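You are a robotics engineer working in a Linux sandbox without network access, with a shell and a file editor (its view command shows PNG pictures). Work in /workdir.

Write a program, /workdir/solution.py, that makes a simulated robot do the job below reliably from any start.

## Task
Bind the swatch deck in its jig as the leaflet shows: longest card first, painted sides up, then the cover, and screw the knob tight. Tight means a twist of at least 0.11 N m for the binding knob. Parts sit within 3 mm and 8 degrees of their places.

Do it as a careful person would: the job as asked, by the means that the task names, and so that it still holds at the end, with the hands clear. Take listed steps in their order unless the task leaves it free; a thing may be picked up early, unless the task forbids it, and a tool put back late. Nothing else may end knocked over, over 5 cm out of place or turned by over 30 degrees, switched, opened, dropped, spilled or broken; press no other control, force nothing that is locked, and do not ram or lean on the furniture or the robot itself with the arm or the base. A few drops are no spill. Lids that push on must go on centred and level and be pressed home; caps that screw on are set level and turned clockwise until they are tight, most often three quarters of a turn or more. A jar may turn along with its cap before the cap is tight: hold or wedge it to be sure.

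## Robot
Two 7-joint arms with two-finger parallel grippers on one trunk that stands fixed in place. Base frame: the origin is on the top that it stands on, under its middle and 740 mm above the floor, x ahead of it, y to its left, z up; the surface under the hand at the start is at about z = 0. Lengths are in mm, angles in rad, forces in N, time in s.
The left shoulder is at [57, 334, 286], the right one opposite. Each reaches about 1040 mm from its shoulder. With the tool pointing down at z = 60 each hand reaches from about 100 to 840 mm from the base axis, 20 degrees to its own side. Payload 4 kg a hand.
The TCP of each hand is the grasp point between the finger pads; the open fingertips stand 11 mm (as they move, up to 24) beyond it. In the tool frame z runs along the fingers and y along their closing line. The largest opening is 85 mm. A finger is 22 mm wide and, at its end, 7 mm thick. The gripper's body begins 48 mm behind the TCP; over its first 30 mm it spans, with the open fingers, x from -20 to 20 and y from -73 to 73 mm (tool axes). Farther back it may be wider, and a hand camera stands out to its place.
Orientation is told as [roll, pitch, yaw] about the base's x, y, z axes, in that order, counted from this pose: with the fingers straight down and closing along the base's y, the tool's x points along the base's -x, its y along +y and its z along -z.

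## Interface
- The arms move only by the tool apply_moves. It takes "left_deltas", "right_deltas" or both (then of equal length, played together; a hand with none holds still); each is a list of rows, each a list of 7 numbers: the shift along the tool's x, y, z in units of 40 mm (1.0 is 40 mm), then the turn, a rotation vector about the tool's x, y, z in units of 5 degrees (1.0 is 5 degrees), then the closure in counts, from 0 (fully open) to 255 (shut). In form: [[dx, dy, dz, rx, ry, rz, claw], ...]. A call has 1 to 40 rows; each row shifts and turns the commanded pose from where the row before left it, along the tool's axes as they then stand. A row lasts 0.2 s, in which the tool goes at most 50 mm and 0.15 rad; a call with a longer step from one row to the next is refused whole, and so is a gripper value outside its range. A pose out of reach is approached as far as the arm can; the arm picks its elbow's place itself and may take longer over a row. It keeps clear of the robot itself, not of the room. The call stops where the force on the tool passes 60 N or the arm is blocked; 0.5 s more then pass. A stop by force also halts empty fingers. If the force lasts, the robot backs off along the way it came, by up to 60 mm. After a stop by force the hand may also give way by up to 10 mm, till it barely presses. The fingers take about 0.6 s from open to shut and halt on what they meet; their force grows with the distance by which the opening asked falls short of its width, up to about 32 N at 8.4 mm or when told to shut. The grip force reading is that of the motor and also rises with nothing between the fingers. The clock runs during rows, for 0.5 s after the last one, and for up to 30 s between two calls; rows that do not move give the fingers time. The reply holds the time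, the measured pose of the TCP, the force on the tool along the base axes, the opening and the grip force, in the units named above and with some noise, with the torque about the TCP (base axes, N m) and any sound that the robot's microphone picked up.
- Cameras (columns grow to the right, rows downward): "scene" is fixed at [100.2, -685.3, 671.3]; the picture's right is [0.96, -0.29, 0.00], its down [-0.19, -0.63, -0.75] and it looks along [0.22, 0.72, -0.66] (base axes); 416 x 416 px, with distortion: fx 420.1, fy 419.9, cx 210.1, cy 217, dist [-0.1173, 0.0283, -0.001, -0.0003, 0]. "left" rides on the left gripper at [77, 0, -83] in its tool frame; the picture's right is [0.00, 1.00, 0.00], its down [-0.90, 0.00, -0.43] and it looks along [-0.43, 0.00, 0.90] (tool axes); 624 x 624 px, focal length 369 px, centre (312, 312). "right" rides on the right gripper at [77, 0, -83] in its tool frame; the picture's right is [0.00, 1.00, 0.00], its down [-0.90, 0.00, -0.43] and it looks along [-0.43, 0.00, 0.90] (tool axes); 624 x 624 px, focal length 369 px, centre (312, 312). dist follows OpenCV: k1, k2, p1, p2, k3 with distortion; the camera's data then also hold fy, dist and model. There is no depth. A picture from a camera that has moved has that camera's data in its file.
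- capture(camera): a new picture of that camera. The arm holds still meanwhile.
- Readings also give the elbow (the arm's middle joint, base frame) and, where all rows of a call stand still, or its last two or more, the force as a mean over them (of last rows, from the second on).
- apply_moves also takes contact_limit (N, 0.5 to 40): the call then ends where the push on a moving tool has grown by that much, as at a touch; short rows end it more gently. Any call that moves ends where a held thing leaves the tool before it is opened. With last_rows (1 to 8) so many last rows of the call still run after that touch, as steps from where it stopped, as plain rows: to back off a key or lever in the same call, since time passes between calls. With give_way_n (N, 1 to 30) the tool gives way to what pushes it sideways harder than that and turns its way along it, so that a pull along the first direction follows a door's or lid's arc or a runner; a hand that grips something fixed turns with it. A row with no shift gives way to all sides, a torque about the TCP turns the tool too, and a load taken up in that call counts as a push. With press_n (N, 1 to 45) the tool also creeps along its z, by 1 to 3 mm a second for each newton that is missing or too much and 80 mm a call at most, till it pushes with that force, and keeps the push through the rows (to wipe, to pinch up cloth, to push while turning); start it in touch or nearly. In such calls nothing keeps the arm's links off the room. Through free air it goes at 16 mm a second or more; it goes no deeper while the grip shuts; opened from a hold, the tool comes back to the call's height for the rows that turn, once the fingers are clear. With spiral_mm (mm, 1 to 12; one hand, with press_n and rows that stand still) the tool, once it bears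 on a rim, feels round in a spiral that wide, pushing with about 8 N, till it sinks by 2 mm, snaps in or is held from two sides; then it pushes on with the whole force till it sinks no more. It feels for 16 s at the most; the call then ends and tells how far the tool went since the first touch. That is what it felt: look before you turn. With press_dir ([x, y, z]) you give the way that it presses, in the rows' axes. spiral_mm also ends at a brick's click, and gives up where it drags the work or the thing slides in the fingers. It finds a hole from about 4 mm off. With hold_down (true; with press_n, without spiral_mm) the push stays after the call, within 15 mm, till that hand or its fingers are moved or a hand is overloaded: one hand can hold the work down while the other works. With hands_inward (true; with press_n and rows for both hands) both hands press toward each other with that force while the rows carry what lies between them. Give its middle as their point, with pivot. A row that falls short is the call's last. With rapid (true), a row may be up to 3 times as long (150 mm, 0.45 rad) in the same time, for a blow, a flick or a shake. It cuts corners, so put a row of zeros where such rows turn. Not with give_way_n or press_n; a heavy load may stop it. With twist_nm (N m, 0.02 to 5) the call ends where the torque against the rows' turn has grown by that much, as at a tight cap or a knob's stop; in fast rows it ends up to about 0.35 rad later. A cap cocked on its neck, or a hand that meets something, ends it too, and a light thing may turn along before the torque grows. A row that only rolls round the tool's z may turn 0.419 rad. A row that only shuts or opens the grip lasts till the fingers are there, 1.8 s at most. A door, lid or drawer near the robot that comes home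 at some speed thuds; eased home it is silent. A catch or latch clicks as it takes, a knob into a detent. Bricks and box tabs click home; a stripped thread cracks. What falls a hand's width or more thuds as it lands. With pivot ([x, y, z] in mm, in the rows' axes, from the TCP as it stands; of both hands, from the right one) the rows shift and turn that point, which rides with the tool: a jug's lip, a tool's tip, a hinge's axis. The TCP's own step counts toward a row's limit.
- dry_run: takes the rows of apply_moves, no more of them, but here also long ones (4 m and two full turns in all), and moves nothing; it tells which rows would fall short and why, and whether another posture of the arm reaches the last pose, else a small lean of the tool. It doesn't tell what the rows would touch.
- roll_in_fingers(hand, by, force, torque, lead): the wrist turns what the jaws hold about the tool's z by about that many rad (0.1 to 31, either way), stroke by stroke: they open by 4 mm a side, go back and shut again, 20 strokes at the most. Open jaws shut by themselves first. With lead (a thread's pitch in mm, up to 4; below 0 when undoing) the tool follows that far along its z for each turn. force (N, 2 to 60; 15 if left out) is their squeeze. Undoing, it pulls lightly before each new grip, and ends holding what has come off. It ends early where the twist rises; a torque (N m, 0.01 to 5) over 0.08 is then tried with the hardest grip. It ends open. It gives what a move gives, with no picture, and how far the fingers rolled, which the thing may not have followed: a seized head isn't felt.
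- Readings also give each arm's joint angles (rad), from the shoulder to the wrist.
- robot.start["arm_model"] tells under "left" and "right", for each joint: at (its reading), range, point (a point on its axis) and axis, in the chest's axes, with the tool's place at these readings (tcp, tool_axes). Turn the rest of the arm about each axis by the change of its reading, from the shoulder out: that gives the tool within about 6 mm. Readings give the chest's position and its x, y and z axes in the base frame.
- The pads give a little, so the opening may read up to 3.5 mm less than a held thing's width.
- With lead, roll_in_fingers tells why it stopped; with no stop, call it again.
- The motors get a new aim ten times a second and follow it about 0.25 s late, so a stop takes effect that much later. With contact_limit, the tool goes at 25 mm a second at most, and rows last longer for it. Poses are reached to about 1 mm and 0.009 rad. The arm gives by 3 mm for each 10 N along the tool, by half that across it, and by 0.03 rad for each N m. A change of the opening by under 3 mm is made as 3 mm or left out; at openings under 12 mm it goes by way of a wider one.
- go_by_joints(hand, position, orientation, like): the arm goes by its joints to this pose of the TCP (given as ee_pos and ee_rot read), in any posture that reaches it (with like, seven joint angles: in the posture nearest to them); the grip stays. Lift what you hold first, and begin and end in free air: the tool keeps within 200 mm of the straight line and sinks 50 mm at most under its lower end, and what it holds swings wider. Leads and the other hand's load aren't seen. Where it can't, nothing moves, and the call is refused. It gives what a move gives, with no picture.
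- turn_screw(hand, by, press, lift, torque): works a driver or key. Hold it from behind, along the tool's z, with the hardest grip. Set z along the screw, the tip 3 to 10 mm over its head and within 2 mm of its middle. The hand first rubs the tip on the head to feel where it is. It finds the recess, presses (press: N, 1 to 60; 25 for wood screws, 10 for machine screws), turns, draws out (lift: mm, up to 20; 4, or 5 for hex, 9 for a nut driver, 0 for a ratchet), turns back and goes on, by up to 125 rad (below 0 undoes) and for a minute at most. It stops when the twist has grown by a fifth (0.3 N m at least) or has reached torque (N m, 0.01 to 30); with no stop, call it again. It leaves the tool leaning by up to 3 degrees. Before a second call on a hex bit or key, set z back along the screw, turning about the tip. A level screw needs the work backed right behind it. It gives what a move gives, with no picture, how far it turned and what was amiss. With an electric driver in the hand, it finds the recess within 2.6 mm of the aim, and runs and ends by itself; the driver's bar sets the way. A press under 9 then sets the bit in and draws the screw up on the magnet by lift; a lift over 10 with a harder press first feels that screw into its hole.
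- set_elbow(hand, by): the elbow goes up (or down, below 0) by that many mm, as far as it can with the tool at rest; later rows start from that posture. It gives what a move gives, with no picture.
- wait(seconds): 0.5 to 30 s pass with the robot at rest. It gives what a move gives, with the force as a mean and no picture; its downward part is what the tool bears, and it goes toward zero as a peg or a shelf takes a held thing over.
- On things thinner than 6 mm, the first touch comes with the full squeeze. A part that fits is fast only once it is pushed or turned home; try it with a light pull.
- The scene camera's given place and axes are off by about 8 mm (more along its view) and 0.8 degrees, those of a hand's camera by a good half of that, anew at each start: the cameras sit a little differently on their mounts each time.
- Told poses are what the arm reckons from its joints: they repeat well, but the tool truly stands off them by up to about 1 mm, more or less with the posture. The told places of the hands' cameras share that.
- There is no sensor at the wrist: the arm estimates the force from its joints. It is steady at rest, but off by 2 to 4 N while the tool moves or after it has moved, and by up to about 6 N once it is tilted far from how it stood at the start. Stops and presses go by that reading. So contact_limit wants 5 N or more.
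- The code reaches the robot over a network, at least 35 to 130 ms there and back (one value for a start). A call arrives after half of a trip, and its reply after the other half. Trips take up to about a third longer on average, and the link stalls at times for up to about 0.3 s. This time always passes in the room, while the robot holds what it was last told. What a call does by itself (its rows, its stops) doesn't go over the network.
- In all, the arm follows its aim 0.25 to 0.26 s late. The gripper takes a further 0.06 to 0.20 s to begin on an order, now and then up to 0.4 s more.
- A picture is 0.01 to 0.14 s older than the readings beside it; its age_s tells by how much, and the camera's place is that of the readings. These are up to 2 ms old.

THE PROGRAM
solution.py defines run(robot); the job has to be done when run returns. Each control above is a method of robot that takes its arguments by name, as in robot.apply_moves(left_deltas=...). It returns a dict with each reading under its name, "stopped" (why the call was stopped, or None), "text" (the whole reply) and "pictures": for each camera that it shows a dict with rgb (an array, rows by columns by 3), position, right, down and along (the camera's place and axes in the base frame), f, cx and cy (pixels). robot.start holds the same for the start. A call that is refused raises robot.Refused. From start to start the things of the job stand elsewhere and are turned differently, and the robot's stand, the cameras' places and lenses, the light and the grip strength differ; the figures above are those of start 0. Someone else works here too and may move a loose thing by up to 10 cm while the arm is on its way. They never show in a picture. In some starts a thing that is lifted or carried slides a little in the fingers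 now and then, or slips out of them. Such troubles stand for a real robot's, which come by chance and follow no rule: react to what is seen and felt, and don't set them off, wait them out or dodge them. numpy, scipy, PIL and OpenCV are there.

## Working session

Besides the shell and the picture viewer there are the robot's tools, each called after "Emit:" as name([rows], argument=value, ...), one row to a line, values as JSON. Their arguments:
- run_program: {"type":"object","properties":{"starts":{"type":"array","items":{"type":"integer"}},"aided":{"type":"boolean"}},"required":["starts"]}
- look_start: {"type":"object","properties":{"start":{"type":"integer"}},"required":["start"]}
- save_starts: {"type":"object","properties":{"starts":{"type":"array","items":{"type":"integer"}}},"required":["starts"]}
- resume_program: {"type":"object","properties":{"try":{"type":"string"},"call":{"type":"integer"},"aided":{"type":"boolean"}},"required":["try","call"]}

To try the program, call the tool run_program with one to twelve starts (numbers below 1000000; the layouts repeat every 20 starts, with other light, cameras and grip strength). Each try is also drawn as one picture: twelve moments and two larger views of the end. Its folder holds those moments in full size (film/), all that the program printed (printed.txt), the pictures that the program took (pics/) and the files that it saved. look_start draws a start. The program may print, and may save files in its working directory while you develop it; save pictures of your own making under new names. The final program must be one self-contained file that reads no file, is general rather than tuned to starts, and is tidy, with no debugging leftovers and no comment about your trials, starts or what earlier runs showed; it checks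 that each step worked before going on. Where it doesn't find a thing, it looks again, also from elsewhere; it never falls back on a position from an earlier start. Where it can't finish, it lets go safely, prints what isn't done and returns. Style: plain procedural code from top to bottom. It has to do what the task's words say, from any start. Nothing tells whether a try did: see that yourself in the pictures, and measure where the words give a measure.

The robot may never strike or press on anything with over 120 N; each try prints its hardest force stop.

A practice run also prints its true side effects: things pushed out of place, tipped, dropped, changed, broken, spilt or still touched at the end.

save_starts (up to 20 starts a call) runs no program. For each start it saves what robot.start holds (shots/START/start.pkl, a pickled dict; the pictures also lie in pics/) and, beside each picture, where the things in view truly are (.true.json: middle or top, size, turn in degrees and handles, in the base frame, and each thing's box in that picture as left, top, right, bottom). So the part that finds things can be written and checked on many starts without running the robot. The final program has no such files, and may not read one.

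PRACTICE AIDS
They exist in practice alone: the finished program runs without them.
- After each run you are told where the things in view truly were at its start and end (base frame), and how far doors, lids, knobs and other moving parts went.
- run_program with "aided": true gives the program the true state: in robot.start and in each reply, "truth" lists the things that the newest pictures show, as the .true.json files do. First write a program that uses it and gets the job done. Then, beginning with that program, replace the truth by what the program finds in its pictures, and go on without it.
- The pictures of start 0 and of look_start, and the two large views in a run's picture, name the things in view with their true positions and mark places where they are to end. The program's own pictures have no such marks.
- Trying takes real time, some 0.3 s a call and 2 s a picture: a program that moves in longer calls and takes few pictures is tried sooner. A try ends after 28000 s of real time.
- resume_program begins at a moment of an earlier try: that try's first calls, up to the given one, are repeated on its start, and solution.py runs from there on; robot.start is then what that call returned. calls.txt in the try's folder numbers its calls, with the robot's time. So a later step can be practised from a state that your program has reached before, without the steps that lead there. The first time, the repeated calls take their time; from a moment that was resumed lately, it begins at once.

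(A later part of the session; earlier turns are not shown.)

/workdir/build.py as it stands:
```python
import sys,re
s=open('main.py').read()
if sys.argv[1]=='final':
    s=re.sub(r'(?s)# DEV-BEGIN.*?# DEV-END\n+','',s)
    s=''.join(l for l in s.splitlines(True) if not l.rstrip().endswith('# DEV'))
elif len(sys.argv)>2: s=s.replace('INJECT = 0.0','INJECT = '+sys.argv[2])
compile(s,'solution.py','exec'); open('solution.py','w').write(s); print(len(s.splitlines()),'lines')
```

```bash
cd /workdir && sed -n 820,1207p main.py
```

```text
        move(hand, shift(z=2) @ skim @ start, skim @ start)
        move(hand, skim @ end, step=5, contact_limit=8)
        note("pushed", hand["reading"]["right_ee_pos"], end[:3, 3], hand["reading"]["right_wrist_force"], hand["reading"]["stopped"])  # DEV
    rise(hand)


def grip_part(hand, place, grasp):
    """Comes down on a part, grips it and lifts it; gives its pose in the tool's frame, or None."""
    hand["claw"] = claw_for(WIDTH + 7)
    if not move(hand, shift(z=50) @ place @ grasp, shift(z=18) @ place @ grasp):
        return None
    lower(hand, place @ grasp, step=4)
    held = np.linalg.inv(tool_pose(hand["reading"])) @ place
    if held[2, 3] < np.linalg.inv(grasp)[2, 3] + 3.5:
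        set_fingers(hand, 0)
        note("grip", hand["reading"]["right_gripper_width"], hand["reading"]["right_grasp_force"], "short by %.1f" % (held[2, 3] - np.linalg.inv(grasp)[2, 3]))  # DEV
        if holds(hand, WIDTH):
            hand["gripped_at"] = hand["aim"]
            rise(hand)
            return held
        move(hand, shift(z=5) @ hand["aim"])
    rise(hand)
    return None


def put_back(hand, part, held):
    """Lays the held part on its riser again, for a fresh grip. It goes high, since a far end may droop."""
    note("PUT BACK")  # DEV
    above = max(0.5, headroom(part, held) + BOARD_Z + 1 - RISER_Z)
    pose = part["riser"] @ shift(z=above) @ np.linalg.inv(held)
    move(hand, shift(z=50) @ hand["aim"])
    travel(hand, shift(z=120) @ pose)
    lay_down(hand, pose)
    part["place"] = part["riser"]


def bring_to_riser(hand, bench, part, place):
    """Gets a part with no room at its middle onto a riser: by a grip wherever there is room, or else by a sweep."""
    asides = np.arange(3, part["length"] - 2, 3) + HOLE_FROM_HEAD - part["length"] - grasp_on(part, 0, 0)[0, 3]
    grasp = plan_grasp(hand, bench, part, place, sorted(asides, key=abs))
    if grasp is not None:
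        note("RELAY")  # DEV
        hand["claw"] = claw_for(50)
        travel(hand, shift(z=60) @ place @ grasp)
        held = grip_part(hand, place, grasp)
        if held is not None:
            put_back(hand, part, held)
        return
    sweep = plan_sweep(hand, bench, part, place)
    if sweep is not None:
        sweep_onto_riser(hand, sweep)
        return
    push = plan_push(hand, bench, part, place)
    if push is None:
        raise NotDone(f"the {part['name']} lies where the fingers cannot get hold of it")
    push_along_lane(hand, *push)


def pick_part(hand, bench, part, place):
    """Takes a part by its long edges near the middle; gives its pose in the tool's frame, or None."""
    on_riser = part["place"] is not None
    part["place"] = None
    grasp = plan_grasp(hand, bench, part, place, np.array([0, -1, 1, -2, 2, -3, 3]) * 600 / part["length"])
    if grasp is None:
        bring_to_riser(hand, bench, part, place)
        return None
    hand["claw"] = claw_for(50)
    travel(hand, shift(z=60) @ place @ grasp)
    if on_riser:
        place = see_lying(look(hand), part, place)
    return None if place is None else grip_part(hand, place, grasp)


def over_post(bench, part, held, z):
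    """The tool's pose that has the held part level on the post's axis, its underside at z."""
    return bench["jig"] @ shift(z=z + part["thick"]) @ np.linalg.inv(held)


def pass_shoulder(hand, bench, part, held):
    """Centres the held part on the post's thread, and takes it down the shank if the fingers have room."""
    for _ in range(5):
        off = bench["jig"][:2, 3] - (tool_pose(hand["reading"]) @ held)[:2, 3]
        note("off", off)  # DEV
        if np.linalg.norm(off) < 0.35:
            break
        # The arm ignores steps under a millimetre, so each correction goes by way of a small lift.
        corrected = shift(*0.6 * off) @ hand["aim"]
        move(hand, shift(z=2) @ corrected, corrected)
    lowest = bench["top"] + headroom(part, held)
    if lowest < SHOULDER_Z - 4:
        for _ in range(2):
            if lower(hand, shift(z=lowest + part["thick"] - (hand["aim"] @ held)[2, 3]) @ hand["aim"], step=4):
                break


def thread_part(hand, bench, part, held):
    """Lowers the held part over the post and lets it go. If it stays in the hand, gives its pose there."""
    for _ in range(3):
        travel(hand, over_post(bench, part, held, POST_Z + 16))
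        seen = see_held(hand, part, held)
        if seen is None:
            return held if holds(hand, WIDTH) else None
        held = seen
        if not -0.15 < np.arcsin(held[0, 2]) < 0.55 or pads_along(held) > -35:
            return held
        if not move(hand, over_post(bench, part, held, POST_Z + 12), over_post(bench, part, held, POST_Z + 4)):
            continue
        lower(hand, over_post(bench, part, held, max(POST_Z - 5, bench["top"] + headroom(part, held))), step=2)
        seen = see_held(hand, part, held)
        if seen is None:
            return held if holds(hand, WIDTH) else None
        held = seen
        hole = tool_pose(hand["reading"]) @ held
        note("hole - post", (np.linalg.inv(bench["jig"]) @ hole)[:3, 3], "force", hand["reading"]["right_wrist_force"], "lowest %.1f" % (bench["top"] + headroom(part, held)))  # DEV
        if hole[2, 3] - part["thick"] < POST_Z - 1.5 and apart(hole, bench["jig"]) < 2:
            pass_shoulder(hand, bench, part, held)
            set_fingers(hand, 42)
            return None
        note("MISS")  # DEV
    return held


def see_on_post(hand, bench, part):
    """How much better the part shows lying on the stack than hanging on the post's shoulder; None if as neither."""
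    play = nudges(grid(np.linspace(-2.4, 2.4, 9), np.linspace(-1.2, 1.2, 5), [0], [0], [0],
                       np.radians(np.arange(-4, 4.1, 0.4))))
    slope = np.arcsin((SHOULDER_Z - bench["top"]) / (part["length"] - HOLE_FROM_HEAD))
    lying = bench["jig"] @ shift(z=bench["top"] + part["thick"]) @ play
    hanging = bench["jig"] @ shift(z=SHOULDER_Z + part["thick"]) @ play @ turn(lean=-slope)
    hand["claw"] = claw_for(50)
    for back, height in ((0, 60), (-20, 90)):
        travel(hand, bench["jig"] @ shift(back, 0, bench["top"] + height) @ grasp_on(part, 0, 8))
        view = look(hand)
        lies, hangs = (best_pose(view, part, poses)[1] for poses in (lying, hanging))
        note("stacked", "%.1f %.2f %.1f %.2f" % (bench["top"], lies, SHOULDER_Z, hangs), truth(part))  # DEV
        if max(lies, hangs) > 0.68:
            return lies - hangs
    return None


def squeeze_stack(hand, bench, along, depth):
    """Closes the fingers on the sides of the stack, which lines up the parts that they reach."""
    squeeze = bench["jig"] @ shift(along, 0, max(bench["top"] - depth, BACK_Z - 1.5)) @ finger_pose(0)
    hand["claw"] = claw_for(50)
    if travel(hand, shift(z=POST_Z + 5 - BACK_Z) @ squeeze) and lower(hand, squeeze, step=5):
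        set_fingers(hand, WIDTH - 4)
        note("squeeze", along, hand["reading"]["right_gripper_width"], hand["reading"]["right_grasp_force"], hand["reading"]["right_wrist_force"])  # DEV
        set_fingers(hand, 50)
    rise(hand)


def lies_on_stack(hand, bench, part):
    """Whether the part is on the post and flat on the stack. One that may hang on the shoulder is centred, to drop."""
    for least in (0.1, 0.02, 0.02):
        margin = see_on_post(hand, bench, part)
        if margin is None or margin > least:
            return margin is not None
        note("PRESS")  # DEV
        squeeze_stack(hand, bench, along=-3, depth=10)
    return False


def is_stacked(bench, part, place):
    """Whether a part at this place is on the post, in line with the stack and down on it."""
    off = np.linalg.inv(bench["jig"] @ shift(z=bench["top"] + part["thick"])) @ place
    return apart(place, bench["jig"]) < 2.5 and abs(off[2, 3]) < 2.5 and abs(yaw_of(off)) < 0.1


def stack_part(hand, bench, part):
    """Puts one part on the post, and tries again until a picture shows it lying there."""
    mark(hand, bench, part["name"])  # DEV
    for _ in range(12):
        place = part["place"] if part["place"] is not None else look_for(hand, bench, part)
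        if is_stacked(bench, part, place):
            return
        held = pick_part(hand, bench, part, place)
        if held is None:
            continue
        inject(hand, part, over_post(bench, part, held, POST_Z + 16))  # DEV
        held = thread_part(hand, bench, part, held)
        if held is not None:
            put_back(hand, part, held)
            measure_post(hand, bench)
            continue
        set_fingers(hand, 42)
        rise(hand)
        if lies_on_stack(hand, bench, part):
            return
    raise NotDone(f"the {part['name']} is not on the post")


# The knob

def on_open_board(view, bench, spot):
    """Whether a spot lies short of the leaflet, and the line of sight to it misses the deck."""
    sight = np.array([on_plane(view, project(view, spot), z) for z in (spot[2], POST_Z)])
    x, y, _ = carry(np.linalg.inv(bench["jig"]), sight).T
    return x[0] < LEAFLET_X and not np.any((np.abs(x + 78) < 100) & (np.abs(y) < 27))


def find_knob(hand, bench):
    """The place of the knob's top, from the first of several viewpoints that shows it."""
    hand["claw"] = 0
    for x, y, yaw in ((0, 0, 0), (40, 40, -90), (10, -80, 0), (10, 80, 0), (-90, -60, 0), (-90, 60, 0), (40, -80, -90),
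                      (-50, -220, 0), (-50, 200, 0)):
        view = look_from(hand, bench["jig"] @ shift(x, y, 230) @ turn(np.radians(yaw)))
        place = find_knob_top(view, BOARD_Z + KNOB_HEIGHT, 0.002, lambda spot: on_open_board(view, bench, spot), 0.7)
        if place is not None:
            return place_of(place)
    raise NotDone("the knob was not found")


def see_knob(view, place, play=0.002):
    """The pose of the knob's top, if the picture shows it near this place."""
    return find_knob_top(view, place[2, 3], play, lambda spot: apart(shift(*spot), place) < 10, 0.55)


def pick_knob(hand, bench, place):
    """Takes the knob by its knurl from above; tells whether it is in the hand."""
    grasps = [turn(yaw) @ KNOB_GRASP for yaw in np.radians([0, -15, 15, -30, 30, -45, 45, -60, 60, -75, -90, -105])]
    grasp = max(grasps, key=lambda grasp: min(clearance(bench, place @ grasp, 34), 5))
    hand["claw"] = claw_for(60)
    travel(hand, shift(z=60) @ place @ grasp)
    place = see_knob(look(hand), place)
    if place is None:
        return False
    grasp = place_of(place) @ grasp
    note("knob grasp", fmt(grasp @ FINGERS_DOWN), "clearance", clearance(bench, grasp, 34))  # DEV
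    set_fingers(hand, 34)
    if move(hand, shift(z=50) @ grasp):
        lower(hand, grasp, step=5)
        if hand["aim"][2, 3] < grasp[2, 3] + 3:
            set_fingers(hand, 0)
            hand["gripped_at"] = hand["aim"]
            note("grip", hand["reading"]["right_gripper_width"])  # DEV
            if not holds(hand, KNOB_WIDTH):
                set_fingers(hand, 34)
    rise(hand)
    return holds(hand, KNOB_WIDTH)


def roll(hand, turns):
    """Rolls the knob in the fingers; gives the turns made and whether the twist rose to tight.

    Undoing goes without a lead, since the pull that comes with one would lift the whole deck."""
    limits = dict(torque=TIGHT_NM, lead=THREAD_PITCH) if turns > 0 else dict(torque=2 * TIGHT_NM)
    reading = hand["robot"].roll_in_fingers(hand="right", by=2 * np.pi * turns, force=25, **limits)
    hand.update(reading=reading, aim=tool_pose(reading), claw=claw_for(reading["right_gripper_width"]))
    note("roll", reading["fingers rolled"], reading["strokes"], reading["stopped"], fmt(hand["aim"] @ FINGERS_DOWN), reading["right_wrist_force"], reading["right_gripper_width"])  # DEV
    return abs(reading["fingers rolled"]) / (2 * np.pi), "torque asked for" in (reading["stopped"] or "")


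def seat_knob(hand, bench):
    """Sets the held knob on the post, if it sits straight and centred in the fingers."""
    seat = bench["jig"] @ shift(z=POST_Z + KNOB_HEIGHT)
    travel(hand, shift(z=14) @ seat @ KNOB_GRASP)
    top = see_knob(look(hand), shift(z=14) @ seat, play=0.1)
    if top is None or not holds(hand, KNOB_WIDTH):
        return False
    held = np.linalg.inv(tool_pose(hand["reading"])) @ top
    note("knob held", fmt(KNOB_GRASP @ held))  # DEV
    if abs(held[0, 3]) > 2.2 or tilt_of(top) > 0.1:
        return False
    seat = seat @ KNOB_GRASP @ shift(-held[0, 3] / 2, 0, KNOB_GRASP[2, 3] - held[2, 3])
    move(hand, shift(z=6) @ seat)
    touched = not move(hand, shift(z=-7) @ seat, step=1.5, contact_limit=6)
    note("seat", hand["aim"][2, 3] - seat[2, 3], touched)  # DEV
    return touched and holds(hand, KNOB_WIDTH)


def screw_knob(hand, bench):
    """Turns the seated knob until it is tight after the thread's full length, and tells whether it is.

    Between turns the hand is centred anew, with a slight lean that keeps the deck's tail down behind its stop."""
    axis = bench["jig"] @ shift(z=bench["top"] + KNOB_HEIGHT + 1) @ turn(lean=-0.03)
    turned = 0
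    for _ in range(10):
        made, tight = roll(hand, 2)
        turned += made
        if not tight:
            move(hand, axis @ turn(yaw_of(np.linalg.inv(axis) @ hand["aim"])) @ KNOB_GRASP)
        elif turned > LEAST_TURNS:
            return roll(hand, 0.5)[1] or roll(hand, 0.5)[1]
        else:
            # It binds early: ease it off, and centre the parts under it.
            note("UNDO")  # DEV
            turned -= roll(hand, -1)[0]
            squeeze_stack(hand, bench, along=-3, depth=10)
            hand["claw"] = claw_for(34)
            travel(hand, axis @ KNOB_GRASP)
    return False


def see_deck(hand, bench):
    """The deck's own frame, like the jig's, if a picture shows the knob down on the cover. Else None."""
    cover = bench["jig"] @ shift(z=bench["top"])
    home = cover @ shift(z=KNOB_HEIGHT)
    near = np.linspace(-2, 2, 7)
    steps = grid(near, near, [0], [0], [0], np.radians(np.arange(-18, 18.1, 0.5)))
    hand["claw"] = claw_for(50)
    for yaw in (0, -1.0, 1.0):
        travel(hand, shift(z=50) @ home @ turn(yaw) @ KNOB_GRASP)
        view = look(hand)
        top = see_knob(view, home)
        if top is None or abs(top[2, 3] - home[2, 3]) > 3:
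            continue
        under_knob = shift(*(top - home)[:2, 3]) @ cover
        sides_and_tail = contrasts(view, COVER, under_knob @ nudges(steps))[:, [0, 1, 3]].mean(axis=1)
        best = sides_and_tail.max()
        note("deck", fmt(np.linalg.inv(cover) @ under_knob @ nudges(steps[sides_and_tail > best - 0.05].mean(axis=0))), "score %.2f" % best, "knob", (top - home)[:3, 3], truth(BACK))  # DEV
        if best > 0.6:
            return shift(z=-bench["top"]) @ under_knob @ nudges(steps[sides_and_tail > best - 0.05].mean(axis=0))
    return None


def reseat_deck(hand, bench, deck):
    """Lifts a deck that has swung over the jig's tail stop, and slides it in again up to the head stop."""
    note("RESEAT")  # DEV
    grasp = shift(DECK_MIDDLE, 0, BACK_Z - 1.5) @ finger_pose(0)
    hand["claw"] = claw_for(48)
    if travel(hand, shift(z=40) @ deck @ grasp) and lower(hand, deck @ grasp, step=5):
        set_fingers(hand, 0)
        if move(hand, shift(z=6) @ deck @ grasp, bench["jig"] @ shift(-2, 0, 6) @ grasp, step=3):
            lower(hand, bench["jig"] @ shift(-2) @ grasp)
            move(hand, bench["jig"] @ shift(1.5) @ grasp, step=1.5, contact_limit=6)
        set_fingers(hand, 50)
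    rise(hand)


def square_deck(hand, bench):
    """Leaves the bound deck straight in its jig; tells whether a picture shows it so, with the knob home."""
    for _ in range(4):
        deck = see_deck(hand, bench)
        if deck is None:
            return False
        if abs(yaw_of(np.linalg.inv(bench["jig"]) @ deck)) < 0.06:
            squeeze_stack(hand, bench, along=DECK_MIDDLE, depth=30)
            return True
        reseat_deck(hand, bench, deck)
    raise NotDone("the bound deck lies askew in its jig")


def fit_knob(hand, bench):
    """Fetches the knob, screws it tight and squares the deck, and tries again until it is seen home."""
    mark(hand, bench, "knob")  # DEV
    for _ in range(6):
        if not pick_knob(hand, bench, find_knob(hand, bench)):
            continue
        inject(hand, None, bench["jig"] @ shift(z=POST_Z + KNOB_HEIGHT + 14) @ KNOB_GRASP)  # DEV
        if not seat_knob(hand, bench):
            if holds(hand, KNOB_WIDTH):
                lay_down(hand, hand["gripped_at"])
            measure_post(hand, bench)
            continue
        if screw_knob(hand, bench) and square_deck(hand, bench):
            return
    raise NotDone("the knob could not be screwed on")


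def bind_deck(hand, left_to_do):
    """Does the steps in their order, and strikes each off the list."""
    parts = [dict(part, riser=None, place=None, face=None) for part in CARDS + [COVER]]
    bench = survey(hand, parts)
    measure_post(hand, bench)
    for part in parts:
        stack_part(hand, bench, part)
        bench.update(top=bench["top"] + part["thick"], top_part=part)
        left_to_do.remove(part["name"])
    note("===== square"); DEV["tag"] = "square"  # DEV
    squeeze_stack(hand, bench, along=DECK_MIDDLE, depth=30)
    measure_post(hand, bench)
    fit_knob(hand, bench)
    left_to_do.remove("knob")
    look_from(hand, bench["jig"] @ shift(-40, 0, 220))  # DEV


def run(robot):
    hand = dict(robot=robot, reading=robot.start, aim=tool_pose(robot.start), claw=0, mount=np.eye(4), gripped_at=None)
    left_to_do = [part["name"] for part in CARDS + [COVER]] + ["knob"]
    try:
        make_room(hand)
        bind_deck(hand, left_to_do)
        print("The deck is bound and the knob is tight.")
    except (NotDone, robot.Refused) as trouble:
        print(f"Not done: {trouble}. Not fitted: {', '.join(left_to_do) or 'nothing'}.")
        if hand["claw"] == claw_for(0) and hand["gripped_at"] is not None and not holds(hand, 0):
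            lay_down(hand, hand["gripped_at"])
    move(hand, shift(z=max(0, 200 - hand["aim"][2, 3])) @ hand["aim"])
```

```bash
cd /workdir && python3 build.py final && grep -nE "note\(|mark\(|inject|truth|DEV|pickle|open\(" solution.py; awk 'length>120' solution.py | wc -l; python3 -m pyflakes solution.py 2>/dev/null; sed -n 30,50p solution.py; grep -n "print(" solution.py
```

```text
1109 lines
0
CAMERA_LEAN = 0.44
TIP = 23.0
KNOB_GRASP = np.array([[-1, 0, 0, 0], [0, 1, 0, 0], [0, 0, -1, TIP - 12], [0, 0, 0, 1]])
HALF_FINGER = 11.0
LEANS = np.radians([0, 8, 14, 20, 28])
TRAVEL_Z = 95.0
MIDDLE_YAW = -1.45
VIEWPOINTS = ([(-5, -150), (-5, 110)], [(-70, -250), (-70, 0), (-70, 200)], [(-5, -250), (-5, -20), (-5, 200)])
WORK_POSTURE = [0.0, 0.33, -0.66, 1.45, 0.2, 1.43, 2.49]


class NotDone(Exception):
    """A step could not be finished."""


# Poses

def nudges(steps):
    """Poses from rows of shift and rotation vector."""
    steps = np.asarray(steps, float)
    poses = np.tile(np.eye(4), steps.shape[:-1] + (1, 1))
1104:        print("The deck is bound and the knob is tight.")
1106:        print(f"Not done: {trouble}. Not fitted: {', '.join(left_to_do) or 'nothing'}.")
```

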